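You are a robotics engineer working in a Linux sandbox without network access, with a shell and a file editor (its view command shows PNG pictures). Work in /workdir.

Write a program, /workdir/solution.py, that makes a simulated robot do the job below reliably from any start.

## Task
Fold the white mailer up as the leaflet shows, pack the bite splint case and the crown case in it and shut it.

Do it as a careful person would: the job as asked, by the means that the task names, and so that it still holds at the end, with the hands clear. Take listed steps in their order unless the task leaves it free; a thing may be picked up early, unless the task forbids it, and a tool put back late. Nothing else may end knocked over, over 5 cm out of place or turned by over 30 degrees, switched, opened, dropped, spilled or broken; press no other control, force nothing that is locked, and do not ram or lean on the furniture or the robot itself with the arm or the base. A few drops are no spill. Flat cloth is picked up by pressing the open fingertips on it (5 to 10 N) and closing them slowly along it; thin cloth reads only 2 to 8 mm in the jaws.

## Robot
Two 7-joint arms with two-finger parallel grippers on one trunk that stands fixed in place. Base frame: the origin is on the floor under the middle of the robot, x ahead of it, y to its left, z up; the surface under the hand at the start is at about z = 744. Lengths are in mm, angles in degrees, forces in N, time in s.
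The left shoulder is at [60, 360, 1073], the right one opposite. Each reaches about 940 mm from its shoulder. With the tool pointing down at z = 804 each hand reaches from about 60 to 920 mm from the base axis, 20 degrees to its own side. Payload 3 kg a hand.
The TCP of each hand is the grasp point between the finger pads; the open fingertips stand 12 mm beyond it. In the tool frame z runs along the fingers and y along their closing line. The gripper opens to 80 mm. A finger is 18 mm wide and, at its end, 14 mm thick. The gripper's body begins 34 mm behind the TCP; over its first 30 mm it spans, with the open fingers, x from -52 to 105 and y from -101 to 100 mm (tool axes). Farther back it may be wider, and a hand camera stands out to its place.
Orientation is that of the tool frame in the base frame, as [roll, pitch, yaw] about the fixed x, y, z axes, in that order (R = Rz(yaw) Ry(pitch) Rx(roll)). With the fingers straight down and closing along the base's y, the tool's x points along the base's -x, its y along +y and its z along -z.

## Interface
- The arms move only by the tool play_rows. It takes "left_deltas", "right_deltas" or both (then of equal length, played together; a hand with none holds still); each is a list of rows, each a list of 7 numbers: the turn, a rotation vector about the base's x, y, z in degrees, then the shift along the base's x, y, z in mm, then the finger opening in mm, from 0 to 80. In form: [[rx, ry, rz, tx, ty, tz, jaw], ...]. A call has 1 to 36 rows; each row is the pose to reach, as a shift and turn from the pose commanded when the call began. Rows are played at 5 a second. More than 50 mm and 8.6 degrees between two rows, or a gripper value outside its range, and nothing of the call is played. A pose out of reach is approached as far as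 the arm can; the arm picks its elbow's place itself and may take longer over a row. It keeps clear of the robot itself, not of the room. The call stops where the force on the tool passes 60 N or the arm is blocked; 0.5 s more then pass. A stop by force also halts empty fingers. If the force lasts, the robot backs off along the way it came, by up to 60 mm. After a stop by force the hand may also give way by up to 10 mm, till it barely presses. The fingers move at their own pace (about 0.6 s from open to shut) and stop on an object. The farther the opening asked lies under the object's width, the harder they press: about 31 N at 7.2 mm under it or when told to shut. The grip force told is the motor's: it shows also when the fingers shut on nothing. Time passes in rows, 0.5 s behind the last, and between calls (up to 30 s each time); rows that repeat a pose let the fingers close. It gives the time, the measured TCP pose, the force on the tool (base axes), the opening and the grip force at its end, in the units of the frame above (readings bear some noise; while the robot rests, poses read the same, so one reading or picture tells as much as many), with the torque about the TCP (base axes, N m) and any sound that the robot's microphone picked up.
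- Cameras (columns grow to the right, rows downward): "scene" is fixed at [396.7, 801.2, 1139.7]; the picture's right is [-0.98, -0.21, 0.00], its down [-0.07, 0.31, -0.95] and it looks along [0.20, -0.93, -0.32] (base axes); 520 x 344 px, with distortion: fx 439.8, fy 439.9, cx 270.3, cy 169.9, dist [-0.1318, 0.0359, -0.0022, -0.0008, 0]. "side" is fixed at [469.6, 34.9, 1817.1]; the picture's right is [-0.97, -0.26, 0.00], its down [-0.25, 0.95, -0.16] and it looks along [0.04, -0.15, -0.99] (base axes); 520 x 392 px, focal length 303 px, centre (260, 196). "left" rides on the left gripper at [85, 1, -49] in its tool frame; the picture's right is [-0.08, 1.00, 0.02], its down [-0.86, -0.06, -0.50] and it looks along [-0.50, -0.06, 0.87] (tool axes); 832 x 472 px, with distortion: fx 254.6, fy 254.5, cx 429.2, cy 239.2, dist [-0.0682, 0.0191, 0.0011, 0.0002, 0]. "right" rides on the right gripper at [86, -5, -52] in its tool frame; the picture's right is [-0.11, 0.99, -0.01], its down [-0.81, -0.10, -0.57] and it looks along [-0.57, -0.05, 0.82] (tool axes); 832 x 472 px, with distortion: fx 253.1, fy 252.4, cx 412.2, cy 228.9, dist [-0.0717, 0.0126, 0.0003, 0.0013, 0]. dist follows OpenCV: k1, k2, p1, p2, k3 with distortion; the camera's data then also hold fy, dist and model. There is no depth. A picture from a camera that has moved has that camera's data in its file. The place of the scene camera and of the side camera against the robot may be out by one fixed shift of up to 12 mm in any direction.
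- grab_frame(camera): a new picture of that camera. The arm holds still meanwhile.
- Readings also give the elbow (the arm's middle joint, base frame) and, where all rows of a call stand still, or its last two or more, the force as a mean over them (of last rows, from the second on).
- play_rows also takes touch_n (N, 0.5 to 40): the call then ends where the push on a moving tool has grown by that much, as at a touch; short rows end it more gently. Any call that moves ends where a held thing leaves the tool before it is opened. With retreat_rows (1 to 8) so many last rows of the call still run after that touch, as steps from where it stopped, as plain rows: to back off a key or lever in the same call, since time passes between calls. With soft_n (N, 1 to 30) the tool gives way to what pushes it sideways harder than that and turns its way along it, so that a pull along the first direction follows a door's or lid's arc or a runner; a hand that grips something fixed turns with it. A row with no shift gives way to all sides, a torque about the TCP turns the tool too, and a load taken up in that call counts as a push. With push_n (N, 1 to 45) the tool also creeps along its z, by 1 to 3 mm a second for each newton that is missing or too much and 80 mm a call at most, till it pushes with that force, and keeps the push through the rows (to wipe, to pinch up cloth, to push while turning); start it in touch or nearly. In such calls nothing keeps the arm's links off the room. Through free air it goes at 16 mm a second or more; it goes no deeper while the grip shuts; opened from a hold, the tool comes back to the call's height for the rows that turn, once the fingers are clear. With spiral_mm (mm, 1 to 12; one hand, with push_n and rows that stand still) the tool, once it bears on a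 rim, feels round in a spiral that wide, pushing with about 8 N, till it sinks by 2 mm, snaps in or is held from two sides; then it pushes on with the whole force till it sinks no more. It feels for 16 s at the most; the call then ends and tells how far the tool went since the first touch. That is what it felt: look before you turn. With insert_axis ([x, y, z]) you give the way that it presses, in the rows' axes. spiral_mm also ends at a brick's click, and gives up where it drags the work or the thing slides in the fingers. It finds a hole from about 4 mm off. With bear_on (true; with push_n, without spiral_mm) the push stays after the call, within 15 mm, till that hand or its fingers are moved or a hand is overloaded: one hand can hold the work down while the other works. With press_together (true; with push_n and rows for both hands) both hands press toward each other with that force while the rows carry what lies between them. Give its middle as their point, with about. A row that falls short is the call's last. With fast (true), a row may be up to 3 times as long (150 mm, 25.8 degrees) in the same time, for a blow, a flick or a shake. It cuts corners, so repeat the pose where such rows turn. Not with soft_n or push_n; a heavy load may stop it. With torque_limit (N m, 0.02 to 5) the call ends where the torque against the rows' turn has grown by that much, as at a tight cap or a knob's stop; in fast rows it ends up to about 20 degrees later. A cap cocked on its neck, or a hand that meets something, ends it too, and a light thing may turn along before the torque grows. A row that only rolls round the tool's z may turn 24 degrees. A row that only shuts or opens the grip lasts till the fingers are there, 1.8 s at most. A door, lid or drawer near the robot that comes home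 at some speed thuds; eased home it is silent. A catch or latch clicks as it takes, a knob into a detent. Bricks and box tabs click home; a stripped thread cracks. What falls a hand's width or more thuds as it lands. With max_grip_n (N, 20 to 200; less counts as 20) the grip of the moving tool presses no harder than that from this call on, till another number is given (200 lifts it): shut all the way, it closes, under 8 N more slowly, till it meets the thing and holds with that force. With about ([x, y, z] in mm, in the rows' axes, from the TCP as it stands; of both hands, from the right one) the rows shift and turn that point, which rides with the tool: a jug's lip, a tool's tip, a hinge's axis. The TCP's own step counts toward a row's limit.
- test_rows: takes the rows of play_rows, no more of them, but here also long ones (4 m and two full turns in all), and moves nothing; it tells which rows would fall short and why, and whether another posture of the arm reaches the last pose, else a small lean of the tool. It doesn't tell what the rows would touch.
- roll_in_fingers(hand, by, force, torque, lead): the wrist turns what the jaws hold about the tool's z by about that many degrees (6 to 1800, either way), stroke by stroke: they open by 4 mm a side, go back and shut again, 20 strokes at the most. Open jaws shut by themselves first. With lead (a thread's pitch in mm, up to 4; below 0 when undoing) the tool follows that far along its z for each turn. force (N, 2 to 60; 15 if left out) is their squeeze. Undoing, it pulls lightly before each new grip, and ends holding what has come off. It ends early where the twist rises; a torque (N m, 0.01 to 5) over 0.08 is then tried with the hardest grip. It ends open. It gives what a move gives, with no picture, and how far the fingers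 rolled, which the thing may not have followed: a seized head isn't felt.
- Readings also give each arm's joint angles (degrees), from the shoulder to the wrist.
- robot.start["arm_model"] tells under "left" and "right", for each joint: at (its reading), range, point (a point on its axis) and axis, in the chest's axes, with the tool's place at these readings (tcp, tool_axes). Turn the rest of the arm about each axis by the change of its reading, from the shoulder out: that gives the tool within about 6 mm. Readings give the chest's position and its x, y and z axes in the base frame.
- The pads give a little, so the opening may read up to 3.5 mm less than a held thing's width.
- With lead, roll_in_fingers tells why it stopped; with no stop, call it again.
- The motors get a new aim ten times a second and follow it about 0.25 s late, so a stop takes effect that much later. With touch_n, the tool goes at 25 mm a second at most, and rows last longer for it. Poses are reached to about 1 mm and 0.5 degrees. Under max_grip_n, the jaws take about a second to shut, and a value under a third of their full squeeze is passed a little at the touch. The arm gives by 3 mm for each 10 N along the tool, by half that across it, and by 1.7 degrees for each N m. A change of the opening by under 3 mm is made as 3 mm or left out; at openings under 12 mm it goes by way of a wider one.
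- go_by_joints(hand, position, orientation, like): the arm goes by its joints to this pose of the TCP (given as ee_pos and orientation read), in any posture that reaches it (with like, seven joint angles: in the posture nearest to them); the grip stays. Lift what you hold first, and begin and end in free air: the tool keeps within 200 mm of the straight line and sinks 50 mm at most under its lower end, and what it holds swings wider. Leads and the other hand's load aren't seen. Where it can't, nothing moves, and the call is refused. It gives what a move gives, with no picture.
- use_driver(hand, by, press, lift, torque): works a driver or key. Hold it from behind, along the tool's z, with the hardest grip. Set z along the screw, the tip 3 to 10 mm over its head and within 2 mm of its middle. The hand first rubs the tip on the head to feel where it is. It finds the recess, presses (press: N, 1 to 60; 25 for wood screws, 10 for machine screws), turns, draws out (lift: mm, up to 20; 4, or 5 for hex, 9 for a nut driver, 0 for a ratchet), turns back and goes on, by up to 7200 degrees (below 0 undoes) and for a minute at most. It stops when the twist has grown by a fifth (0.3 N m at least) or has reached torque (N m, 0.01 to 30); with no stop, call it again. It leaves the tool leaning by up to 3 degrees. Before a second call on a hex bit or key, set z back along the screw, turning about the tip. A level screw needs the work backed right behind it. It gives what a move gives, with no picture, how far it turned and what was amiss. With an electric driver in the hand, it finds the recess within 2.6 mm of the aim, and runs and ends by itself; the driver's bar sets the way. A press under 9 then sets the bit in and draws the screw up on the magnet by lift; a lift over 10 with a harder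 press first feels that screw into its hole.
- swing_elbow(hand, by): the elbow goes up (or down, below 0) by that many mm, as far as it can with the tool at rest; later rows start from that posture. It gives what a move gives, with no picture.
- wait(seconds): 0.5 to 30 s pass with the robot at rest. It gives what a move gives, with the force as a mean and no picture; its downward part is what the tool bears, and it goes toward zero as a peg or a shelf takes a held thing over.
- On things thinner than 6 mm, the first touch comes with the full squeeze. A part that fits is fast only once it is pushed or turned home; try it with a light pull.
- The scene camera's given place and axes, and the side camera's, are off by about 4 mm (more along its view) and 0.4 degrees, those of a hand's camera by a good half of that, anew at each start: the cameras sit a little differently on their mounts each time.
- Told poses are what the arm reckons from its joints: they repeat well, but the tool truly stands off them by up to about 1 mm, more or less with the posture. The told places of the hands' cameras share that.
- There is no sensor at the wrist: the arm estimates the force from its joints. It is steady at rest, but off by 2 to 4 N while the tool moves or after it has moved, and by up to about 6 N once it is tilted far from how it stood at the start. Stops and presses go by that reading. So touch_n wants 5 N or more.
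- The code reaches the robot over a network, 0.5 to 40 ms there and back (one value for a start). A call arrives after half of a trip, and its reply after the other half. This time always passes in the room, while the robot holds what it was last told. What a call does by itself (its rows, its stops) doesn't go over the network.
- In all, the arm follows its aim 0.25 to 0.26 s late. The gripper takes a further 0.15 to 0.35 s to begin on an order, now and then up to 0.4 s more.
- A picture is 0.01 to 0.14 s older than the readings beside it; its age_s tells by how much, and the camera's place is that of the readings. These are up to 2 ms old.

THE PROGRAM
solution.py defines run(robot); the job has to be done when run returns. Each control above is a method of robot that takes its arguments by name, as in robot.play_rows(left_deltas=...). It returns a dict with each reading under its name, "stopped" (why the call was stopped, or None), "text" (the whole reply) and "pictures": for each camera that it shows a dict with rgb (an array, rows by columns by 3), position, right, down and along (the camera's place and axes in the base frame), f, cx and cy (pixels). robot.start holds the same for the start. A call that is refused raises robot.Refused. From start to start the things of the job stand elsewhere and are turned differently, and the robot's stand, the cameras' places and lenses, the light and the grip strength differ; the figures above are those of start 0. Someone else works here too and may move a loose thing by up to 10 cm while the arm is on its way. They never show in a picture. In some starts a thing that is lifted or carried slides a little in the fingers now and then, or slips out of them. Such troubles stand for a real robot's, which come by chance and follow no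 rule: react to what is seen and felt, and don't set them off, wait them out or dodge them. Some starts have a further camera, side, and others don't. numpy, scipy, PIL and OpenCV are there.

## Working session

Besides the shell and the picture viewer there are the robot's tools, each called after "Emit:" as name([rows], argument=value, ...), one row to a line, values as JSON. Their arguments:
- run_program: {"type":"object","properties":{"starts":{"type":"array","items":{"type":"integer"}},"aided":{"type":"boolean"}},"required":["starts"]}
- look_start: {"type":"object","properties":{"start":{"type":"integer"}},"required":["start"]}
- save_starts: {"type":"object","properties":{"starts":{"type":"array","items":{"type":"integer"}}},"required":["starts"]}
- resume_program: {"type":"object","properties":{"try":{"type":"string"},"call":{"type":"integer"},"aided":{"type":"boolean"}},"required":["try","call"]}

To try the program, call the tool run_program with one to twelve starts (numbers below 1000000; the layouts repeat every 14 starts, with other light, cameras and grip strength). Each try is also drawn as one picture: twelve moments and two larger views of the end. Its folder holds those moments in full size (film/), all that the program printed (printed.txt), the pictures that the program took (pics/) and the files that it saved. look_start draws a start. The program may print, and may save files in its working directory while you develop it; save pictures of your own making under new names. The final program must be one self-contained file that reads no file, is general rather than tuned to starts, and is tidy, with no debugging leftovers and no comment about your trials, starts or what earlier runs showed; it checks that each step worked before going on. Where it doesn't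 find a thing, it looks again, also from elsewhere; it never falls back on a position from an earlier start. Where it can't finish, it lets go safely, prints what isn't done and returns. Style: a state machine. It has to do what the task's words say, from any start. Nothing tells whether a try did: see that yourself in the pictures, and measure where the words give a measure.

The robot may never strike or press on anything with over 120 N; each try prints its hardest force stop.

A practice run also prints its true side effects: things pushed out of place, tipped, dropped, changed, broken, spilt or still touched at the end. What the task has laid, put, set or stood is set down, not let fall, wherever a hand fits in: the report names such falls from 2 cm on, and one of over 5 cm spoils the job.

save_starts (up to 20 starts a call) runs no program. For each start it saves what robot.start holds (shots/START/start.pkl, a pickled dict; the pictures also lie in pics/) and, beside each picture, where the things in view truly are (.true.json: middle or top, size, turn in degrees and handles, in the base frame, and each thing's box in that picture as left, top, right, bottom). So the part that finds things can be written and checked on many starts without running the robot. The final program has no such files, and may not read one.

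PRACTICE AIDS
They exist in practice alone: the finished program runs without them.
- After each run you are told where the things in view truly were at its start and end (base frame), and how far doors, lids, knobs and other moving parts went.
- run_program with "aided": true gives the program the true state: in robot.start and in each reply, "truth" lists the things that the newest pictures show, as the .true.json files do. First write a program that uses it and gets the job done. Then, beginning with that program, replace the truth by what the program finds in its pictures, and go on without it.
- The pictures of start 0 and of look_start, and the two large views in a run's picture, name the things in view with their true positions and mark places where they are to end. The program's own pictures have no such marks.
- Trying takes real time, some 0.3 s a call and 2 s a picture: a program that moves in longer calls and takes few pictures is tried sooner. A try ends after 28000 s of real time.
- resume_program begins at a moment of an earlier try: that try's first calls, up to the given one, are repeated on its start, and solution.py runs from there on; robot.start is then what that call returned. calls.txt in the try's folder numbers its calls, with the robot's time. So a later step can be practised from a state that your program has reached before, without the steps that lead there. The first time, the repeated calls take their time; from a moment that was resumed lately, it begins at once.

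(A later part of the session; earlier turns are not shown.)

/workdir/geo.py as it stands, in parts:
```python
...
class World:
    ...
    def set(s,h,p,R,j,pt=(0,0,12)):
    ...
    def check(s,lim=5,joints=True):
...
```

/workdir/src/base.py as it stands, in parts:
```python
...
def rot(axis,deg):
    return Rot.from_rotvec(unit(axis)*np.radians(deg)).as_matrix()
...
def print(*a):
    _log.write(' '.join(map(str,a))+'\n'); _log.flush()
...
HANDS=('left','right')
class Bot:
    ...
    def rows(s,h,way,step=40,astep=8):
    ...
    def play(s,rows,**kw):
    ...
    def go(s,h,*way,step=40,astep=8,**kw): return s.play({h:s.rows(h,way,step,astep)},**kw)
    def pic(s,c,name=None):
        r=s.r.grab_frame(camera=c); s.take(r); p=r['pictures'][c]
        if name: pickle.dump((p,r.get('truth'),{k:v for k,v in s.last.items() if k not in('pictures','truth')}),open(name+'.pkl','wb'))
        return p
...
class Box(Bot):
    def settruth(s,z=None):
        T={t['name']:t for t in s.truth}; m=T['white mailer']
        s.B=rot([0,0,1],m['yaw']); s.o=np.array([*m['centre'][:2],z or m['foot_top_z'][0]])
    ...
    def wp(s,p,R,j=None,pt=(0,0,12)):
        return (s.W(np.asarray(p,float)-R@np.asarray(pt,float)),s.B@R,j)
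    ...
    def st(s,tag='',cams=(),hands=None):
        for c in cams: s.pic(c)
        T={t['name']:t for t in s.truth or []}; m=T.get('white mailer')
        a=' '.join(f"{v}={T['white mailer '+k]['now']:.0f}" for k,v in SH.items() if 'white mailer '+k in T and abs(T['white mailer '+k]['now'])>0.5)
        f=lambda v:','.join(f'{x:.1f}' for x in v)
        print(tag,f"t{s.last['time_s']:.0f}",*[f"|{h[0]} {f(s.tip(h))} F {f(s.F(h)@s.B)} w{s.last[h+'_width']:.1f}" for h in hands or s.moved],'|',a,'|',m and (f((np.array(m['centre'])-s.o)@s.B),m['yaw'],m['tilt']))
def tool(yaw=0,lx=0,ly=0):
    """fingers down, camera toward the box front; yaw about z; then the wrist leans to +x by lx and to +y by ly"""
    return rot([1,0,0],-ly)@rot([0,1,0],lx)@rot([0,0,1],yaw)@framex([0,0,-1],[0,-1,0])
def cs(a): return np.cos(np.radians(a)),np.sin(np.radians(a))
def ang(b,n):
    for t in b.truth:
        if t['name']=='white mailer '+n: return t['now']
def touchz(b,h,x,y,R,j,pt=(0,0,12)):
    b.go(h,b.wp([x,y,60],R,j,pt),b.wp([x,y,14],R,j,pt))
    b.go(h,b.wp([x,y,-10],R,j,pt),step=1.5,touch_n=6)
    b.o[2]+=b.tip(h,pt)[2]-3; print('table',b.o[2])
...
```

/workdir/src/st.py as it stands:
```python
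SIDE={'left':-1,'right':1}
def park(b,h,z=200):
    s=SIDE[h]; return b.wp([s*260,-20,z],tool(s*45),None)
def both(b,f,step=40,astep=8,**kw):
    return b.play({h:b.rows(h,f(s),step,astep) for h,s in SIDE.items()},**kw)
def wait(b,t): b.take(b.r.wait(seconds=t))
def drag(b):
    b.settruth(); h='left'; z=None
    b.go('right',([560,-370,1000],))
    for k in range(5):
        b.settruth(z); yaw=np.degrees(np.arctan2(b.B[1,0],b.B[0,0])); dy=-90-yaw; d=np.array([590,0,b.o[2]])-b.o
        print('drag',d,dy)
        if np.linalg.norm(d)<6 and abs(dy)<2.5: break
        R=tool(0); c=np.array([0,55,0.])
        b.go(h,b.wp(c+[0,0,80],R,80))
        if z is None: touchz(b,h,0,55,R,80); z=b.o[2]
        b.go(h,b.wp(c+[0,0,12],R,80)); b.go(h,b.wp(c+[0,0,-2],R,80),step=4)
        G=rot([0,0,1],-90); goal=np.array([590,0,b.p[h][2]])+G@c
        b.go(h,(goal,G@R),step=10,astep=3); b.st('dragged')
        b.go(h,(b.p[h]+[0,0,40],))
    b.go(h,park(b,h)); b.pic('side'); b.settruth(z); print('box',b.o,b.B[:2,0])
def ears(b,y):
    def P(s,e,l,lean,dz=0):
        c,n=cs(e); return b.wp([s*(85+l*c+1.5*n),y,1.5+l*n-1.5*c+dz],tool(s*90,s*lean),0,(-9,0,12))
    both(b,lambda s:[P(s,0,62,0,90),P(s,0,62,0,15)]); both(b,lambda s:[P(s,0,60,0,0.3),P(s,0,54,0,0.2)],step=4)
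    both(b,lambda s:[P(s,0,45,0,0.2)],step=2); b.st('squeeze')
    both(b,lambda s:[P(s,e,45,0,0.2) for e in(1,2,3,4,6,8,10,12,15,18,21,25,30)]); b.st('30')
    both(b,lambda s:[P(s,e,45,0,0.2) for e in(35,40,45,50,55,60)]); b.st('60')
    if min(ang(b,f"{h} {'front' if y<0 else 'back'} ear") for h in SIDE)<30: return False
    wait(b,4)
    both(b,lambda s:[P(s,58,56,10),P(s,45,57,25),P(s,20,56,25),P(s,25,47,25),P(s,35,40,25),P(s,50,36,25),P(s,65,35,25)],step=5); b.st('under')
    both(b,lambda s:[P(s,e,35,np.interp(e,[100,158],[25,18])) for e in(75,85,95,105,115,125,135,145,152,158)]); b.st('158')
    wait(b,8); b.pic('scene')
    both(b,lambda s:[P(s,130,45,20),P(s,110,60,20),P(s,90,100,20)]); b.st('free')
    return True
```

Emit:
run_program(starts=[5], aided=true)

```text
start 5: the program ran to its end; ended at 67 s after 35 calls; force stops 0; side effects: none; picture: runs/016_start5/film.png
truly, at the start (base frame, mm): white mailer middle [614.0, 45.0, 750.0], turned -156.0 degrees; bite splint case middle [566.0, -358.0, 759.0], turned 80.0 degrees; white mailer inside top [616.0, 41.0, 752.0], turned -156.0 degrees; crown case middle [642.0, 339.0, 758.0], turned -21.0 degrees; white mailer right lid wing middle [594.0, -156.0, 750.0], turned to 0.0 degrees (shut 90.0, open 0.0); white mailer right back ear middle [549.0, -79.0, 750.0], turned to 0.0 degrees (shut 90.0, open 0.0); white mailer right inner wall middle [441.0, -33.0, 750.0], turned to -0.0 degrees (shut 90.0, open 0.0); white mailer right wall top middle [473.0, -18.0, 750.0], turned to -0.0 degrees (shut 90.0, open 0.0); white mailer left front ear middle [679.0, 169.0, 750.0], turned to -0.0 degrees (shut 90.0, open 0.0); white mailer right outer wall middle [504.0, -4.0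, 750.0], turned to -0.0 degrees (shut 90.0, open 0.0); white mailer front wall middle [578.0, 125.0, 750.0], turned to 0.0 degrees (shut 90.0, open 0.0); white mailer lid middle [685.0, -114.0, 750.0], turned to -0.0 degrees (shut 90.0, open 0.0); white mailer back wall middle [650.0, -35.0, 750.0], turned to -0.0 degrees (shut 90.0, open 0.0); white mailer tuck flap middle [719.0, -189.0, 750.0], turned to -0.0 degrees (shut 90.0, open 0.0); white mailer left outer wall middle [723.0, 94.0, 750.0], turned to -0.0 degrees (shut 90.0, open 0.0); white mailer left wall top middle [755.0, 109.0, 750.0], turned to 0.0 degrees (shut 90.0, open 0.0)
truly, at the end (base frame, mm): white mailer middle [597.0, 36.0, 750.0], turned -132.0 degrees; bite splint case middle [566.0, -358.0, 759.0], turned 80.0 degrees; white mailer inside top [600.0, 34.0, 752.0], turned -132.0 degrees; crown case middle [642.0, 339.0, 758.0], turned -21.0 degrees; white mailer left front ear middle [605.0, 176.0, 750.0], turned to 0.5 degrees (shut 90.0, open 0.0); white mailer right front ear middle [459.0, 11.0, 751.0], turned to 1.1 degrees (shut 90.0, open 0.0); white mailer right outer wall middle [517.0, -53.0, 750.0], turned to -0.0 degrees (shut 90.0, open 0.0); white mailer left outer wall middle [676.0, 126.0, 750.0], turned to 0.0 degrees (shut 90.0, open 0.0); white mailer right wall top middle [494.0, -80.0, 750.0], turned to -0.0 degrees (shut 90.0, open 0.0); white mailer left wall top middle [699.0, 152.0, 750.0], turned to 0.0 degrees (shut 90.0, open 0.0); white mailer right inner wall middle [471.0, -105.0, 750.0], turned to -0.0 degrees (shut 90.0, open 0.0); white mailer front wall middle [531.0, 94.0, 750.0], turned to -0.0 degrees (shut 90.0, open 0.0); white mailer left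 inner wall middle [722.0, 178.0, 750.0], turned to 0.0 degrees (shut 90.0, open 0.0); white mailer right back ear middle [589.0, -103.0, 750.0], turned to 0.1 degrees (shut 90.0, open 0.0); white mailer left back ear middle [734.0, 61.0, 750.0], turned to 0.0 degrees (shut 90.0, open 0.0); white mailer back wall middle [663.0, -22.0, 750.0], turned to -0.0 degrees (shut 90.0, open 0.0)
truly, parts that move: white mailer right lid wing turns from 90 (shut) to 0 (open) degrees: 0 at the start, 0 to 0 on the way, 0 at the end; white mailer right back ear turns from 90 (shut) to 0 (open) degrees: 0 at the start, 0 to 0.1 on the way, 0.1 at the end; white mailer right inner wall turns from 90 (shut) to 0 (open) degrees: -0 at the start, -0 to -0 on the way, -0 at the end; white mailer right wall top turns from 90 (shut) to 0 (open) degrees: -0 at the start, -0 to -0 on the way, -0 at the end; white mailer left front ear turns from 90 (shut) to 0 (open) degrees: -0 at the start, -0 to 1.2 on the way, 0.5 at the end; white mailer right outer wall turns from 90 (shut) to 0 (open) degrees: -0 at the start, -0 to -0 on the way, -0 at the end; white mailer front wall turns from 90 (shut) to 0 (open) degrees: 0 at the start, 0 to 0 on the way, -0 at the end; white mailer lid turns from 90 (shut) to 0 (open) degrees: -0 at the start, -0 to -0 on the way, 0 at the end
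```

```bash
cd /workdir && cat $(./L)/log.txt | cut -c1-220
```

```text
drag [-24. -45.   0.] 66.0
STOP stopped in row 9 (left hand): the force on the tool changed by as much as was asked; the c
table 749.0000365540533
dragged t14 |l -10.3,55.2,2.7 F 1.2,1.1,7.6 w79.8 |  | ('5.4,-0.2,1.0', -149.0, 0)
drag [-19. -43.   0.] 59.0
dragged t24 |l -9.1,56.9,2.9 F -0.7,1.0,7.6 w80.0 |  | ('6.2,-1.4,1.0', -144.0, 0)
drag [-13. -42.   0.] 54.0
dragged t34 |l -9.0,59.9,2.8 F 0.4,-1.0,10.0 w80.0 |  | ('5.8,-0.5,1.0', -138.0, 0)
drag [ -8. -39.   0.] 48.0
dragged t43 |l -8.9,61.9,2.9 F -0.2,-0.2,7.2 w80.0 |  | ('3.5,0.9,1.0', -134.0, 0)
drag [ -6. -36.   0.] 44.0
dragged t51 |l -7.8,61.7,3.1 F -0.5,1.2,8.0 w80.0 |  | ('2.1,0.7,1.0', -131.0, 0)
box [594.          34.         749.00003655] [-0.65605903 -0.75470958]
squeeze t62 |l -146.5,-83.5,1.2 F -18.4,0.1,0.0 w0.0 |r 145.8,-81.6,0.3 F 20.5,0.6,6.8 w0.0 | LFe=1 | ('-0.8,-0.7,1.0', -131.0, 0)
30 t65 |l -133.3,-82.3,22.5 F -0.6,-0.9,-1.2 w0.0 |r 134.0,-81.9,23.2 F 1.0,0.1,-1.9 w0.0 | RFe=1 | ('-3.5,1.0,1.0', -132.0, 0)
60 t67 |l -117.7,-82.7,40.0 F -1.4,-1.1,-1.4 w0.0 |r 117.5,-81.4,40.0 F 0.9,-0.6,-1.6 w0.0 | RFe=1 | ('-3.5,1.0,1.0', -132.0, 0)
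```

```bash
cd /workdir && python3 - <<'E'
s=open('src/st.py').read()
i=s.index("def drag(b)")
s=s[:i]+'''def drag(b):
    b.settruth()
    b.go('right',([560,-370,1000],))
    b.go('left',b.wp([0,0,100],tool(0),0)); touchz(b,'left',0,0,tool(0),0); b.go('left',b.wp([0,0,100],tool(0),0))
    yaw=np.degrees(np.arctan2(b.B[1,0],b.B[0,0])); dy=-90-yaw; k=np.sign(dy); o0=b.o.copy(); o1=np.array([590,0,b.o[2]])
    def C(s,d,z): return b.wp([s*(136+14+d),s*k*(57+9+d),z],tool(0),0)
    both(b,lambda s:[C(s,20,100),C(s,20,15)]); both(b,lambda s:[C(s,18,0),C(s,-1.5,0)],step=5); b.st('caged')
    W={s:[] for s in(-1,1)}
    for t in np.linspace(0,1,int(abs(dy)/4)+5)[1:]:
        b.o=o0+(o1-o0)*t; b.B=rot([0,0,1],yaw+dy*t)
        for s in W: W[s].append(C(s,-1.5,0))
    both(b,lambda s:W[s]); b.st('moved')
    both(b,lambda s:[C(s,6,0),C(s,8,30)],step=5); b.st('let go',['side'])
def ears(b,y):
    def Q(s,e,l,lean=0,dz=0):
        c,n=cs(e); return b.wp([s*(85+l*c+1.5*n),y,1.5+l*n-1.5*c+dz],tool(0,s*lean),0,(0,14*s,12))
    def P(s,e,l,lean,dz=0):
        c,n=cs(e); return b.wp([s*(85+l*c+1.5*n),y,1.5+l*n-1.5*c+dz],tool(s*90,s*lean),0,(-9,0,12))
    both(b,lambda s:[Q(s,0,62,0,90),Q(s,0,62,0,15)]); both(b,lambda s:[Q(s,0,60,0,-.5),Q(s,0,54,0,-.5)],step=4); b.st('down')
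    both(b,lambda s:[Q(s,0,46,0,-.5)],step=2); b.st('squeeze')
    for E in ((0,1,2,3,4,6,8,10),(12,15,18,21,25,30),(35,40,45),(50,55,60)):
        both(b,lambda s:[Q(s,e,46,e*0.3) for e in E]); b.st(E[-1])
    if min(ang(b,f"{h} {'front' if y<0 else 'back'} ear") for h in SIDE)<30: return False
    wait(b,4); b.st()
    both(b,lambda s:[Q(s,58,58,15),Q(s,40,70,10)],step=5); b.st('off')
    both(b,lambda s:[P(s,35,70,15),P(s,20,58,25)])
    both(b,lambda s:[P(s,25,47,25),P(s,35,40,25),P(s,50,36,25),P(s,65,35,25)],step=5); b.st('under')
    both(b,lambda s:[P(s,e,35,np.interp(e,[100,158],[25,18])) for e in(75,85,95,105,115,125,135,145,152,158)]); b.st('158')
    wait(b,8); b.pic('scene')
    both(b,lambda s:[P(s,130,45,20),P(s,110,60,20),P(s,90,100,20),P(s,60,110,10)]); b.st('free')
    return True
'''
open('src/st.py','w').write(s)
E
./mk
```

```text
(no output)
```

Emit:
run_program(starts=[5], aided=true)

```text
start 5: the program ran to its end; ended at 71 s after 32 calls; force stops 0; side effects: none; picture: runs/017_start5/film.png
truly, at the start (base frame, mm): white mailer middle [614.0, 45.0, 750.0], turned -156.0 degrees; bite splint case middle [566.0, -358.0, 759.0], turned 80.0 degrees; white mailer inside top [616.0, 41.0, 752.0], turned -156.0 degrees; crown case middle [642.0, 339.0, 758.0], turned -21.0 degrees; white mailer right lid wing middle [594.0, -156.0, 750.0], turned to 0.0 degrees (shut 90.0, open 0.0); white mailer right back ear middle [549.0, -79.0, 750.0], turned to 0.0 degrees (shut 90.0, open 0.0); white mailer right inner wall middle [441.0, -33.0, 750.0], turned to -0.0 degrees (shut 90.0, open 0.0); white mailer right wall top middle [473.0, -18.0, 750.0], turned to -0.0 degrees (shut 90.0, open 0.0); white mailer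 left front ear middle [679.0, 169.0, 750.0], turned to -0.0 degrees (shut 90.0, open 0.0); white mailer right outer wall middle [504.0, -4.0, 750.0], turned to -0.0 degrees (shut 90.0, open 0.0); white mailer front wall middle [578.0, 125.0, 750.0], turned to 0.0 degrees (shut 90.0, open 0.0); white mailer lid middle [685.0, -114.0, 750.0], turned to -0.0 degrees (shut 90.0, open 0.0); white mailer back wall middle [650.0, -35.0, 750.0], turned to -0.0 degrees (shut 90.0, open 0.0); white mailer tuck flap middle [719.0, -189.0, 750.0], turned to -0.0 degrees (shut 90.0, open 0.0); white mailer left outer wall middle [723.0, 94.0, 750.0], turned to -0.0 degrees (shut 90.0, open 0.0); white mailer left wall top middle [755.0, 109.0, 750.0], turned to 0.0 degrees (shut 90.0, open 0.0)
truly, at the end (base frame, mm): white mailer middle [602.0, -13.0, 750.0], turned -85.0 degrees; bite splint case middle [566.0, -358.0, 759.0], turned 80.0 degrees; white mailer inside top [606.0, -13.0, 752.0], turned -85.0 degrees; crown case middle [642.0, 339.0, 758.0], turned -21.0 degrees; white mailer left back ear middle [680.0, 103.0, 751.0], turned to 1.4 degrees (shut 90.0, open 0.0); white mailer right back ear middle [697.0, -116.0, 750.0], turned to 0.0 degrees (shut 90.0, open 0.0); white mailer right outer wall middle [612.0, -133.0, 750.0], turned to -0.0 degrees (shut 90.0, open 0.0); white mailer right wall top middle [614.0, -168.0, 750.0], turned to 0.1 degrees (shut 90.0, open 0.0); white mailer left outer wall middle [593.0, 106.0, 750.0], turned to 0.0 degrees (shut 90.0, open 0.0); white mailer left wall top middle [590.0, 141.0, 750.0], turned to -0.0 degrees (shut 90.0, open 0.0); white mailer right inner wall middle [617.0, -202.0, 750.0], turned to 0.0 degrees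 (shut 90.0, open 0.0); white mailer left inner wall middle [587.0, 175.0, 750.0], turned to -0.0 degrees (shut 90.0, open 0.0); white mailer left lid wing middle [768.0, 100.0, 750.0], turned to 0.0 degrees (shut 90.0, open 0.0); white mailer right lid wing middle [784.0, -99.0, 750.0], turned to 0.3 degrees (shut 90.0, open 0.0); white mailer back wall middle [690.0, -6.0, 750.0], turned to -0.0 degrees (shut 90.0, open 0.0); white mailer right front ear middle [524.0, -129.0, 758.0], turned to 17.7 degrees (shut 90.0, open 0.0)
truly, parts that move: white mailer right lid wing turns from 90 (shut) to 0 (open) degrees: 0 at the start, 0 to 0.3 on the way, 0.3 at the end; white mailer right back ear turns from 90 (shut) to 0 (open) degrees: 0 at the start, 0 to 1.4 on the way, 0 at the end; white mailer right inner wall turns from 90 (shut) to 0 (open) degrees: -0 at the start, -0 to -0 on the way, 0 at the end; white mailer right wall top turns from 90 (shut) to 0 (open) degrees: -0 at the start, -0 to 0.1 on the way, 0.1 at the end; white mailer left front ear turns from 90 (shut) to 0 (open) degrees: -0 at the start, -0 to 67 on the way, 22.8 at the end; white mailer right outer wall turns from 90 (shut) to 0 (open) degrees: -0 at the start, -0 to 0.1 on the way, -0 at the end; white mailer front wall turns from 90 (shut) to 0 (open) degrees: 0 at the start, 0 to 0.2 on the way, -0 at the end; white mailer lid turns from 90 (shut) to 0 (open) degrees: -0 at the start, -0 to -0 on the way, 0 at the end
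```

```bash
cd /workdir && cat $(./L)/log.txt | cut -c1-220
```

```text
STOP stopped in row 9 (left hand): the force on the tool changed by as much as was asked; the c
table 749.0000365540533
caged t14 |l -151.4,-66.5,0.4 F -6.7,-4.2,-0.6 w0.0 |r 150.1,66.4,-0.5 F 7.5,5.8,2.4 w0.0 | LFe=1 | ('-0.9,0.4,1.0', -156.0, 0)
moved t19 |l -150.8,-65.2,0.0 F -7.2,2.0,1.6 w0.0 |r 150.4,65.6,0.0 F 2.8,-0.2,-1.6 w0.0 | RBe=1 | ('0.0,1.0,1.0', -90.0, 0)
let go t21 |l -157.8,-74.6,29.7 F 0.7,0.7,-2.0 w0.0 |r 157.7,74.1,29.8 F -0.9,-1.4,-0.9 w0.0 | RBe=1 | ('0.0,0.0,1.0', -90.0, 0)
down t25 |l -153.7,-81.8,0.0 F -3.7,-0.4,3.9 w0.0 |r 152.8,-81.6,-0.5 F 0.6,-0.5,-0.8 w0.0 | RBe=1 | ('0.0,0.0,1.0', -90.0, 0)
squeeze t26 |l -150.0,-82.1,0.0 F -15.3,0.1,4.9 w0.0 |r 149.7,-82.2,-0.2 F 11.0,-2.6,1.5 w0.0 | RBe=1 | ('0.0,0.0,1.0', -90.0, 0)
10 t28 |l -148.4,-82.6,7.0 F -10.7,0.3,-1.7 w0.0 |r 149.0,-81.3,6.8 F 9.8,-0.0,-0.9 w0.0 | LFe=8 RFe=8 RBe=1 | ('0.0,0.0,1.0', -90.0, 0)
30 t30 |l -143.0,-81.8,22.1 F -12.4,-1.2,2.9 w0.0 |r 143.4,-81.1,22.7 F 11.0,0.2,3.2 w0.0 | LFe=28 RFe=29 RBe=1 | ('0.0,1.0,1.0', -90.0, 0)
45 t31 |l -135.2,-81.7,32.4 F -10.1,-0.1,6.2 w0.0 |r 135.2,-81.1,32.1 F 9.9,-2.3,7.1 w0.0 | LFe=43 RFe=43 RBe=1 | ('1.0,1.0,1.0', -90.0, 0)
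60 t32 |l -122.9,-82.4,35.7 F -2.0,0.5,0.8 w0.0 |r 123.7,-81.8,36.9 F 3.2,-0.5,1.6 w0.0 | LFe=67 RFe=50 RBe=1 | ('-6.0,1.0,1.0', -90.0, 0)
 t37 |l -122.0,-82.7,36.2 F -0.1,0.2,0.2 w0.0 |r 122.6,-82.0,36.6 F 1.4,0.4,0.1 w0.0 | LFe=31 RFe=24 RBe=1 | ('13.0,5.0,1.0', -87.0, 0)
off t39 |l -152.8,-82.4,43.4 F 1.9,0.2,-0.9 w0.0 |r 153.4,-81.8,43.2 F -1.4,0.0,-1.5 w0.0 | LFe=31 RFe=24 RBe=1 | ('13.0,5.0,1.0', -87.0, 0)
under t45 |l -108.7,-82.1,29.2 F -2.2,0.5,-1.7 w0.0 |r 109.1,-82.4,29.3 F 0.9,0.3,-1.2 w0.0 | LFe=40 RFe=18 RBe=1 | ('20.0,12.0,1.0', -86.0, 0)
158 t48 |l -61.5,-82.5,13.1 F -0.6,0.5,1.1 w0.0 |r 61.9,-82.1,13.6 F -0.8,-0.7,0.3 w0.0 | LFe=22 RFe=18 RBe=1 | ('25.0,11.0,1.0', -85.0, 0)
free t58 |l -151.1,-82.3,94.3 F 1.3,-0.2,0.7 w0.0 |r 150.8,-81.7,94.9 F -1.5,-0.3,-1.2 w0.0 | LFe=23 RFe=18 RBe=1 | ('25.0,11.0,1.0', -85.0, 0)
down t63 |l -153.3,81.5,-0.1 F -2.6,0.5,2.3 w0.0 |r 153.5,83.1,1.7 F 3.2,-0.9,2.5 w0.0 | RFe=18 | ('21.0,12.0,1.0', -85.0, 0)
squeeze t65 |l -145.7,81.6,-0.2 F -5.9,-0.7,2.7 w0.0 |r 145.5,82.5,1.7 F 3.6,-0.3,3.6 w0.0 | RFe=18 | ('14.0,12.0,1.0', -85.0, 0)
10 t67 |l -144.4,81.8,7.2 F -0.5,-0.3,-0.4 w0.0 |r 145.1,81.9,7.6 F -1.2,-0.3,-1.7 w0.0 | RFe=18 LBe=1 | ('13.0,12.0,1.0', -85.0, 0)
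30 t69 |l -139.0,81.6,21.0 F -1.0,0.5,-1.3 w0.0 |r 139.6,81.7,21.4 F -0.4,-0.2,-0.7 w0.0 | RFe=18 LBe=1 | ('13.0,12.0,1.0', -85.0, 0)
45 t70 |l -132.1,81.6,29.7 F -1.0,-0.6,-0.2 w0.0 |r 132.8,81.8,29.8 F 0.1,-0.2,-1.3 w0.0 | RFe=18 LBe=1 | ('13.0,12.0,1.0', -85.0, 0)
60 t71 |l -122.7,82.0,36.3 F -0.0,-0.5,-0.9 w0.0 |r 122.6,82.4,36.5 F 0.5,0.8,-0.3 w0.0 | RFe=18 LBe=1 | ('13.0,12.0,1.0', -85.0, 0)
```

```bash
cd /workdir && python3 - <<'E'
s=open('src/st.py').read()
i=s.index("def ears(b,y)")
s=s[:i]+'''def ears(b,y):
    def Q(s,e,l,lean=0,dz=0):
        c,n=cs(e); return b.wp([s*(85+l*c+1.5*n),y,1.5+l*n-1.5*c+dz],tool(0,s*lean),0,(0,14*s,12))
    def P(s,e,l,d=0,lean=20):
        c,n=cs(e); return b.wp([s*(85+l*c+1.5*n),y,1.5+l*n-1.5*c],tool(s*90,s*lean),0,(-9,0,12-d))
    both(b,lambda s:[Q(s,0,62,0,90),Q(s,0,62,0,15)]); both(b,lambda s:[Q(s,0,60,0,-.5),Q(s,0,54,0,-.5)],step=4)
    both(b,lambda s:[Q(s,0,46,0,-.5)],step=2); b.st('squeeze')
    both(b,lambda s:[Q(s,e,46+e/30,e*0.3) for e in (0,1,2,3,4,6,8,10,12,15,18,21,25,30,35,40,45)]); b.st('45')
    if min(ang(b,f"{h} {'front' if y<0 else 'back'} ear") for h in SIDE)<30: return False
    wait(b,6); b.st()
    both(b,lambda s:[Q(s,45,58,15),Q(s,35,70,10)],step=5); b.st('off')
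    both(b,lambda s:[P(s,30,70),P(s,20,60,10)])
    both(b,lambda s:[P(s,e,51,np.interp(e,[22,70],[10,16])) for e in(22,30,40,50,60,70)],step=4); b.st('under')
    both(b,lambda s:[P(s,e,35) for e in(75,85,95,105,115,125,135,145,152,158)],step=4); b.st('158')
    wait(b,8)
    both(b,lambda s:[P(s,130,40),P(s,110,45),P(s,90,55),P(s,80,90),P(s,60,110,0,0)]); b.st('free')
    return True
def crank(b,h,k,a0,a1,keep=False):
    """k=+1 back wall, -1 front wall; lean a0 (outward) to a1"""
    s=SIDE[h]; l,r=38,32
    def P(t,j,out=0,dz=0):
        c,n=cs(t); return b.wp([s*85,k*(56.5+r*c-l*n),1.5+r*n+l*c+dz],tool(0,0,k*max(a1,a0-t)),j,(0,0,3+out))
    b.go(h,b.wp([s*100,k*90,130],tool(0),30),P(0,30,40)); b.go(h,P(0,30),step=10); b.go(h,P(0,0),max_grip_n=20); wait(b,0.5); b.st('pinched')
    for T in ((5,10,15,20,25,30),(35,40,45,50,55,60),(65,70,75,80,85,90)):
        b.go(h,*[P(t,0,0,-np.interp(t,[0,20,60,90],[0,1.5,2,5])) for t in T]); b.st(T[-1])
    wait(b,8); b.pic('scene'); b.st('held')
    if keep: return
    b.go(h,(None,None,20)); b.go(h,(b.p[h]+[0,0,90],),step=15); b.st('let go')
'''
open('src/st.py','w').write(s)
E
cat > src/m.py <<'E'
def run(robot):
    b=Box(robot); drag(b)
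    if not (ears(b,-82) and ears(b,82)): return
    b.go('left',park(b,'left'))
    crank(b,'right',-1,32,-28); crank(b,'right',1,45,-12,True)
E
./mk; python3 - <<'E'
from geo import *
w=World(); l,r=38,32
for k,a0,a1 in((-1,32,-28),(1,45,-12)):
  for t in (0,30,60,75,90):
    c,n=cs(t); w.A=dict(LFe=94,RFe=90,LBe=94,RBe=90,F=t if k<0 else 52,B=t if k>0 else 0)
    w.set('right',[85,k*(56.5+r*c-l*n),1.5+r*n+l*c-(5 if t>80 else 0)],tool(0,0,k*max(a1,a0-t)),3,(0,0,3))
    print(k,t,w.check(8))
E
```

```text
-1 0 r[57, 36, -8, 137, 56, -24, -6]; r.tip+1/RFe 0.0; r.fin+1/RFe 0.0; r.tip-1/RFe 0.0; r.fin-1/RFe 0.0
-1 30 r[31, 27, 0, 129, -2, 22, 33]; r.tip+1/RFe 0.0; r.fin+1/RFe 0.0; r.tip-1/RFe 0.0; r.fin-1/RFe 0.0
-1 60 r[23, 40, 3, 101, 11, 65, 19]; r.tip+1/RFe 0.0; r.fin+1/RFe 0.0; r.tip-1/RFe 0.0; r.fin-1/RFe 0.0
-1 75 r[23, 42, 3, 98, 11, 65, 19]; r.tip+1/RFe 0.0; r.fin+1/RFe 0.0; r.tip-1/RFe 0.0; r.fin-1/RFe 0.0
-1 90 r[22, 45, 3, 95, 10, 66, 18]; r.tip+1/RFe 0.0; r.fin+1/RFe 0.0; r.tip-1/RFe 0.0; r.fin-1/RFe 0.0; r.block/RBe 7.5
1 0 right UNREACHED 30; r[15, 83, 16, 27, 0, 112, 23]; r.tip+1/RBe 0.0; r.fin+1/RBe 0.0; r.tip-1/RBe 0.0; r.fin-1/RBe 0.0
1 30 r[22, 48, 2, 87, 5, 59, 20]; r.tip+1/RBe 0.0; r.fin+1/RBe 0.0; r.tip-1/RBe 0.0; r.fin-1/RBe 0.0
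1 60 r[31, 37, -5, 115, -8, 18, 35]; r.tip+1/RBe 0.0; r.fin+1/RBe 0.0; r.tip-1/RBe 0.0; r.fin-1/RBe 0.0; r.cam/RFe 2.8
1 75 r[32, 36, -6, 117, -8, 16, 36]; r.tip+1/RBe 0.0; r.fin+1/RBe 0.0; r.tip-1/RBe 0.0; r.fin-1/RBe 0.0; r.cam/RFe 2.9
1 90 r[33, 37, -7, 119, -7, 14, 35]; r.tip+1/RBe 0.0; r.fin+1/RBe 0.0; r.tip-1/RBe 0.0; r.fin-1/RBe 0.0; r.body/RBe 7.4; r.block/lid -3.4; r.block/Rw -3.6; r.cam/F 1.7; r.cam/RFe -2.1
```

```bash
cd /workdir && sed -i 's/l,r=38,32/l,r=41,41/; s/\[0,20,60,90\],\[0,1.5,2,5\]/[0,20,a0-a1-8,a0-a1,90],[0,1.5,2,6,7]/' src/st.py && sed -i "s/crank(b,'right',-1,32,-28); crank(b,'right',1,45,-12,True)/crank(b,'right',-1,28,-30); crank(b,'right',1,34,-10,True)/" src/m.py && ./mk
```

```text
(no output)
```

Emit:
run_program(starts=[5], aided=true)

```text
start 5: the program ran to its end; ended at 72 s after 25 calls; force stops 1, the hardest at 64 N; side effects: none; picture: runs/018_start5/film.png
truly, at the start (base frame, mm): white mailer middle [614.0, 45.0, 750.0], turned -156.0 degrees; bite splint case middle [566.0, -358.0, 759.0], turned 80.0 degrees; white mailer inside top [616.0, 41.0, 752.0], turned -156.0 degrees; crown case middle [642.0, 339.0, 758.0], turned -21.0 degrees; white mailer right lid wing middle [594.0, -156.0, 750.0], turned to 0.0 degrees (shut 90.0, open 0.0); white mailer right back ear middle [549.0, -79.0, 750.0], turned to 0.0 degrees (shut 90.0, open 0.0); white mailer right inner wall middle [441.0, -33.0, 750.0], turned to -0.0 degrees (shut 90.0, open 0.0); white mailer right wall top middle [473.0, -18.0, 750.0], turned to -0.0 degrees (shut 90.0, open 0.0); white mailer left front ear middle [679.0, 169.0, 750.0], turned to -0.0 degrees (shut 90.0, open 0.0); white mailer right outer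 wall middle [504.0, -4.0, 750.0], turned to -0.0 degrees (shut 90.0, open 0.0); white mailer front wall middle [578.0, 125.0, 750.0], turned to 0.0 degrees (shut 90.0, open 0.0); white mailer lid middle [685.0, -114.0, 750.0], turned to -0.0 degrees (shut 90.0, open 0.0); white mailer back wall middle [650.0, -35.0, 750.0], turned to -0.0 degrees (shut 90.0, open 0.0); white mailer tuck flap middle [719.0, -189.0, 750.0], turned to -0.0 degrees (shut 90.0, open 0.0); white mailer left outer wall middle [723.0, 94.0, 750.0], turned to -0.0 degrees (shut 90.0, open 0.0); white mailer left wall top middle [755.0, 109.0, 750.0], turned to 0.0 degrees (shut 90.0, open 0.0)
truly, at the end (base frame, mm): white mailer middle [582.0, -19.0, 750.0], turned -90.0 degrees; bite splint case middle [566.0, -358.0, 759.0], turned 80.0 degrees; white mailer inside top [586.0, -19.0, 752.0], turned -90.0 degrees; crown case middle [642.0, 339.0, 758.0], turned -21.0 degrees; white mailer right back ear middle [668.0, -128.0, 757.0], turned to 15.4 degrees (shut 90.0, open 0.0); white mailer left back ear middle [668.0, 90.0, 759.0], turned to 19.0 degrees (shut 90.0, open 0.0); white mailer right lid wing middle [756.0, -119.0, 750.0], turned to 0.1 degrees (shut 90.0, open 0.0); white mailer left wall top middle [582.0, 136.0, 750.0], turned to 0.1 degrees (shut 90.0, open 0.0); white mailer right outer wall middle [582.0, -139.0, 751.0], turned to 0.5 degrees (shut 90.0, open 0.0); white mailer left outer wall middle [582.0, 101.0, 750.0], turned to -0.1 degrees (shut 90.0, open 0.0); white mailer left inner wall middle [582.0, 170.0, 750.0], turned to 0.1 degrees (shut 90.0, open 0.0); white mailer right wall top middle [582.0, -174.0, 751.0], turned to 0.6 degrees (shut 90.0,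 open 0.0); white mailer left lid wing middle [756.0, 81.0, 751.0], turned to 0.6 degrees (shut 90.0, open 0.0); white mailer back wall middle [670.0, -19.0, 750.0], turned to -0.1 degrees (shut 90.0, open 0.0); white mailer right inner wall middle [582.0, -208.0, 752.0], turned to 0.6 degrees (shut 90.0, open 0.0); white mailer lid middle [756.0, -19.0, 750.0], turned to -0.1 degrees (shut 90.0, open 0.0)
truly, parts that move: white mailer right lid wing turns from 90 (shut) to 0 (open) degrees: 0 at the start, 0 to 0.1 on the way, 0.1 at the end; white mailer right back ear turns from 90 (shut) to 0 (open) degrees: 0 at the start, 0 to 15.4 on the way, 15.4 at the end; white mailer right inner wall turns from 90 (shut) to 0 (open) degrees: -0 at the start, -0 to 0.6 on the way, 0.6 at the end; white mailer right wall top turns from 90 (shut) to 0 (open) degrees: -0 at the start, -0 to 0.6 on the way, 0.6 at the end; white mailer left front ear turns from 90 (shut) to 0 (open) degrees: -0 at the start, -0 to 81.5 on the way, 55.1 at the end; white mailer right outer wall turns from 90 (shut) to 0 (open) degrees: -0 at the start, -0.4 to 0.5 on the way, 0.5 at the end; white mailer front wall turns from 90 (shut) to 0 (open) degrees: 0 at the start, 0 to 0.9 on the way, 0.4 at the end; white mailer lid turns from 90 (shut) to 0 (open) degrees: -0 at the start, -0.1 to 0.2 on the way, -0.1 at the end
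```

```bash
cd /workdir && cat $(./L)/log.txt | cut -c1-220
```

```text
STOP stopped in row 11 (left hand): the force on the tool changed by as much as was asked; the 
table 748.8
caged t16 |l -150.7,-66.2,0.8 F -7.0,-4.3,-0.5 w0.0 |r 150.9,65.5,-0.2 F 7.4,3.9,1.5 w0.0 | LFe=1 | ('0.0,0.0,1.2', -156.0, 0)
moved t21 |l -150.7,-65.1,0.1 F -8.5,0.9,1.6 w0.0 |r 150.4,65.2,-0.1 F 5.3,1.2,0.0 w0.0 | RBe=1 | ('0.0,0.0,1.2', -90.0, 0)
let go t23 |l -157.8,-74.3,30.2 F -0.9,0.3,-1.5 w0.0 |r 157.3,74.3,30.0 F -2.0,-0.9,-3.0 w0.0 | RBe=1 | ('0.0,0.0,1.2', -90.0, 0)
squeeze t28 |l -150.1,-82.1,0.1 F -15.5,-2.1,5.3 w0.0 |r 149.5,-81.7,-0.6 F 11.5,-1.4,0.9 w0.0 | RBe=1 | ('0.0,0.0,1.2', -90.0, 0)
45 t32 |l -135.3,-81.4,33.2 F -8.4,-1.6,3.5 w0.0 |r 134.9,-81.7,32.9 F 7.9,-0.9,4.3 w0.0 | LFe=43 RFe=44 RBe=1 | ('1.0,-0.0,1.2', -90.0, 0)
 t39 |l -135.4,-81.5,33.2 F -8.1,0.4,2.9 w0.0 |r 134.9,-81.7,32.9 F 7.7,-0.8,4.3 w0.0 | LFe=43 RFe=44 RBe=1 | ('1.0,-0.0,1.2', -90.0, 0)
off t41 |l -156.5,-82.4,37.6 F 0.5,1.1,-0.4 w0.0 |r 157.3,-81.8,37.7 F -1.8,-0.1,-1.1 w0.0 | LFe=21 RFe=22 RBe=1 | ('1.0,-0.0,1.2', -90.0, 0)
under t48 |l -106.2,-82.5,31.0 F -2.9,-0.9,-0.4 w0.0 |r 107.1,-81.5,30.2 F 2.6,-0.3,-0.8 w0.0 | LFe=69 RFe=70 RBe=1 | ('1.0,1.0,1.2', -90.0, 0)
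STOP stopped in row 16 (left hand): the force on the tool passed its limit at 64 N (the reading
158 t51 |l -93.8,-76.7,19.4 F -7.0,1.1,0.1 w1.2 |r 94.1,-76.5,17.1 F 6.9,1.1,-0.4 w0.0 | F=1 B=2 LFe=81 RFe=84 RBe=1 | ('-1.0,8.0,15.2', -89.0, 5)
free t62 |l -148.5,-82.9,96.0 F 0.5,0.2,-1.1 w0.0 |r 148.6,-82.2,97.1 F -2.3,-1.6,-0.1 w0.0 | LFe=55 RFe=54 LBe=1 RBe=1 | ('-1.0,-6.0,1.2', -89.0, 0)
squeeze t68 |l -150.1,82.1,0.2 F -14.3,-1.2,2.4 w0.0 |r 149.5,82.2,0.2 F 12.7,-0.6,-1.2 w0.0 | Lw=1 | ('2.0,-6.0,1.2', -89.0, 0)
45 t72 |l -131.2,81.7,31.3 F -1.3,1.3,-1.1 w0.0 |r 130.5,81.4,32.0 F 0.9,0.2,-1.2 w0.0 | Lw=1 LBe=19 RBe=15 Rt=1 Ri=1 | ('19.0,-8.0,1.2', -90.0, 0)
```

```bash
cd /workdir && python3 - <<'E'
s=open('src/st.py').read()
i=s.index("def ears(b,y)"); k=s.index("def crank(")
s=s[:i]+'''OTHER={'left':'right','right':'left'}
def press(b,h,n=30): b.go(h,*[(None,)]*5,push_n=n,bear_on=True)
def ear(b,h,y):
    s=SIDE[h]; g=OTHER[h]; name=f"{h} {'front' if y<0 else 'back'} ear"
    def H(z): return b.wp([-s*45,y*88/84,z],tool(-s*90,-s*18),24,(9,0,12))
    def Q(e,l,lean=0,dz=0):
        c,n=cs(e); return b.wp([s*(85+l*c+1.5*n),y,1.5+l*n-1.5*c+dz],tool(0,s*lean),0,(0,14*s,12))
    def P(e,l,d=0,lean=20):
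        c,n=cs(e); return b.wp([s*(85+l*c+1.5*n),y,1.5+l*n-1.5*c],tool(s*90,s*lean),0,(-9,0,12-d))
    b.play({h:b.rows(h,[Q(0,90,0,80)]),g:b.rows(g,[b.wp([-s*150,y,80],tool(-s*90,-s*18),24)])})
    b.play({h:b.rows(h,[Q(0,62,0,70),Q(0,62,0,15)],20),g:b.rows(g,[H(70),H(15)],20)})
    b.go(g,H(3),step=4); press(b,g)
    b.go(h,Q(0,60,0,-.5),Q(0,54,0,-.5),step=4)
    b.go(h,Q(0,46,0,-.5),step=2)
    b.go(h,*[Q(e,46,e*0.3) for e in (0,1,2,3,4,6,8,10,12,15,18,21,25,30,35,40,45,50)]); b.st('lift',hands=HANDS)
    wait(b,5)
    b.go(h,Q(50,58,15),Q(35,70,10),step=5)
    b.go(h,P(30,70),P(20,60,10))
    b.go(h,*[P(e,51,np.interp(e,[22,70],[10,16])) for e in(22,30,40,50,60,70)],*[P(e,35) for e in(75,85,95,105,115,125,135,145,152,158)],step=4); b.st('158')
    wait(b,8)
    b.go(h,P(130,40),P(110,45),P(90,55),P(80,90),P(45,120,0,0)); b.go(g,H(70),b.wp([-s*150,y,80],tool(-s*90,-s*18),24)); b.st('free')
    return ang(b,name)>80
'''+s[k:]
open('src/st.py','w').write(s)
E
cat > src/m.py <<'E'
def run(robot):
    b=Box(robot); drag(b)
    for h,y in (('right',-84),('right',84),('left',84),('left',-84)):
        if not ear(b,h,y): return
    b.go('left',park(b,'left'))
    crank(b,'right',-1,28,-30); crank(b,'right',1,34,-10,True)
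E
./mk; python3 - <<'E'
from geo import *
w=World()
for h,g,s,y,A in (('right','left',1,-84,{}),('right','left',1,84,dict(RFe=94)),('left','right',-1,84,dict(RFe=94,RBe=94)),('left','right',-1,-84,dict(RFe=94,RBe=94,LBe=94))):
    nm=h[0].upper()+('Fe' if y<0 else 'Be')
    w.set(g,[-s*45,y*88/84,3],tool(-s*90,-s*18),24,(9,0,12))
    for e in (0,50):
        c,n=cs(e); w.A={**A,nm:e}; w.set(h,[s*(85+51*c+1.5*n),y,1.5+51*n-1.5*c],tool(0,s*e*.3),0,(0,14*s,12)); print(nm,e,[x for x in w.check(10,False).split('; ') if 'tip' not in x])
    for e in (158,):
        c,n=cs(e); w.A={**A,nm:e}; w.set(h,[s*(85+35*c+1.5*n),y,1.5+35*n-1.5*c],tool(s*90,s*20),0,(-9,0,12)); print(nm,e,[x for x in w.check(10,False).split('; ') if 'tip' not in x])
E
```

```text
RFe 0 []
RFe 50 []
RFe 158 []
RBe 0 []
RBe 50 []
RBe 158 []
LBe 0 ['r.body/RBe 4.5']
LBe 50 ['r.body/RBe 4.5']
LBe 158 ['r.body/RBe 4.5']
LFe 0 ['r.body/RFe 4.5']
LFe 50 ['r.body/RFe 4.5']
LFe 158 ['r.body/RFe 4.5']
```

Emit:
run_program(starts=[5], aided=true)

```text
start 5: the program ran to its end; ended at 258 s after 87 calls; force stops 0; side effects: mailer right back ear is still touched; picture: runs/019_start5/film.png
truly, at the start (base frame, mm): white mailer middle [614.0, 45.0, 750.0], turned -156.0 degrees; bite splint case middle [566.0, -358.0, 759.0], turned 80.0 degrees; white mailer inside top [616.0, 41.0, 752.0], turned -156.0 degrees; crown case middle [642.0, 339.0, 758.0], turned -21.0 degrees; white mailer right lid wing middle [594.0, -156.0, 750.0], turned to 0.0 degrees (shut 90.0, open 0.0); white mailer right back ear middle [549.0, -79.0, 750.0], turned to 0.0 degrees (shut 90.0, open 0.0); white mailer right inner wall middle [441.0, -33.0, 750.0], turned to -0.0 degrees (shut 90.0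, open 0.0); white mailer right wall top middle [473.0, -18.0, 750.0], turned to -0.0 degrees (shut 90.0, open 0.0); white mailer left front ear middle [679.0, 169.0, 750.0], turned to -0.0 degrees (shut 90.0, open 0.0); white mailer right outer wall middle [504.0, -4.0, 750.0], turned to -0.0 degrees (shut 90.0, open 0.0); white mailer front wall middle [578.0, 125.0, 750.0], turned to 0.0 degrees (shut 90.0, open 0.0); white mailer lid middle [685.0, -114.0, 750.0], turned to -0.0 degrees (shut 90.0, open 0.0); white mailer back wall middle [650.0, -35.0, 750.0], turned to -0.0 degrees (shut 90.0, open 0.0); white mailer tuck flap middle [719.0, -189.0, 750.0], turned to -0.0 degrees (shut 90.0, open 0.0); white mailer left outer wall middle [723.0, 94.0, 750.0], turned to -0.0 degrees (shut 90.0, open 0.0); white mailer left wall top middle [755.0, 109.0, 750.0], turned to 0.0 degrees (shut 90.0, open 0.0)
truly, at the end (base frame, mm): white mailer middle [568.0, 0.0, 750.0], turned -90.0 degrees; bite splint case middle [566.0, -358.0, 759.0], turned 80.0 degrees; white mailer inside top [572.0, 0.0, 752.0], turned -90.0 degrees; crown case middle [642.0, 339.0, 758.0], turned -21.0 degrees; white mailer right back ear middle [622.0, -84.0, 789.0], turned to 90.3 degrees (shut 90.0, open 0.0); white mailer right outer wall middle [569.0, -120.0, 750.0], turned to 0.0 degrees (shut 90.0, open 0.0); white mailer right wall top middle [569.0, -154.0, 750.0], turned to 0.0 degrees (shut 90.0, open 0.0); white mailer back wall middle [643.0, 1.0, 776.0], turned to 55.0 degrees (shut 90.0, open 0.0); white mailer right front ear middle [511.0, -85.0, 789.0], turned to 89.2 degrees (shut 90.0, open 0.0); white mailer right lid wing middle [693.0, -100.0, 847.0], turned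 to 0.2 degrees (shut 90.0, open 0.0); white mailer right inner wall middle [569.0, -189.0, 750.0], turned to -0.0 degrees (shut 90.0, open 0.0); white mailer lid middle [693.0, 1.0, 847.0], turned to -0.2 degrees (shut 90.0, open 0.0); white mailer front wall middle [491.0, 0.0, 774.0], turned to 49.3 degrees (shut 90.0, open 0.0); white mailer left back ear middle [621.0, 84.0, 789.0], turned to 93.6 degrees (shut 90.0, open 0.0); white mailer left front ear middle [511.0, 83.0, 789.0], turned to 93.7 degrees (shut 90.0, open 0.0); white mailer tuck flap middle [740.0, 1.0, 914.0], turned to -0.0 degrees (shut 90.0, open 0.0)
truly, parts that move: white mailer right lid wing turns from 90 (shut) to 0 (open) degrees: 0 at the start, 0 to 0.2 on the way, 0.2 at the end; white mailer right back ear turns from 90 (shut) to 0 (open) degrees: 0 at the start, 0 to 158.3 on the way, 90.3 at the end; white mailer right inner wall turns from 90 (shut) to 0 (open) degrees: -0 at the start, -0 to -0 on the way, -0 at the end; white mailer right wall top turns from 90 (shut) to 0 (open) degrees: -0 at the start, -0 to -0 on the way, 0 at the end; white mailer left front ear turns from 90 (shut) to 0 (open) degrees: -0 at the start, -0 to 158.3 on the way, 93.7 at the end; white mailer right outer wall turns from 90 (shut) to 0 (open) degrees: -0 at the start, -0 to 0.2 on the way, 0 at the end; white mailer front wall turns from 90 (shut) to 0 (open) degrees: 0 at the start, 0 to 88.1 on the way, 49.3 at the end; white mailer lid turns from 90 (shut) to 0 (open) degrees: -0 at the start, -0.2 to -0 on the way, -0.2 at the end
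```

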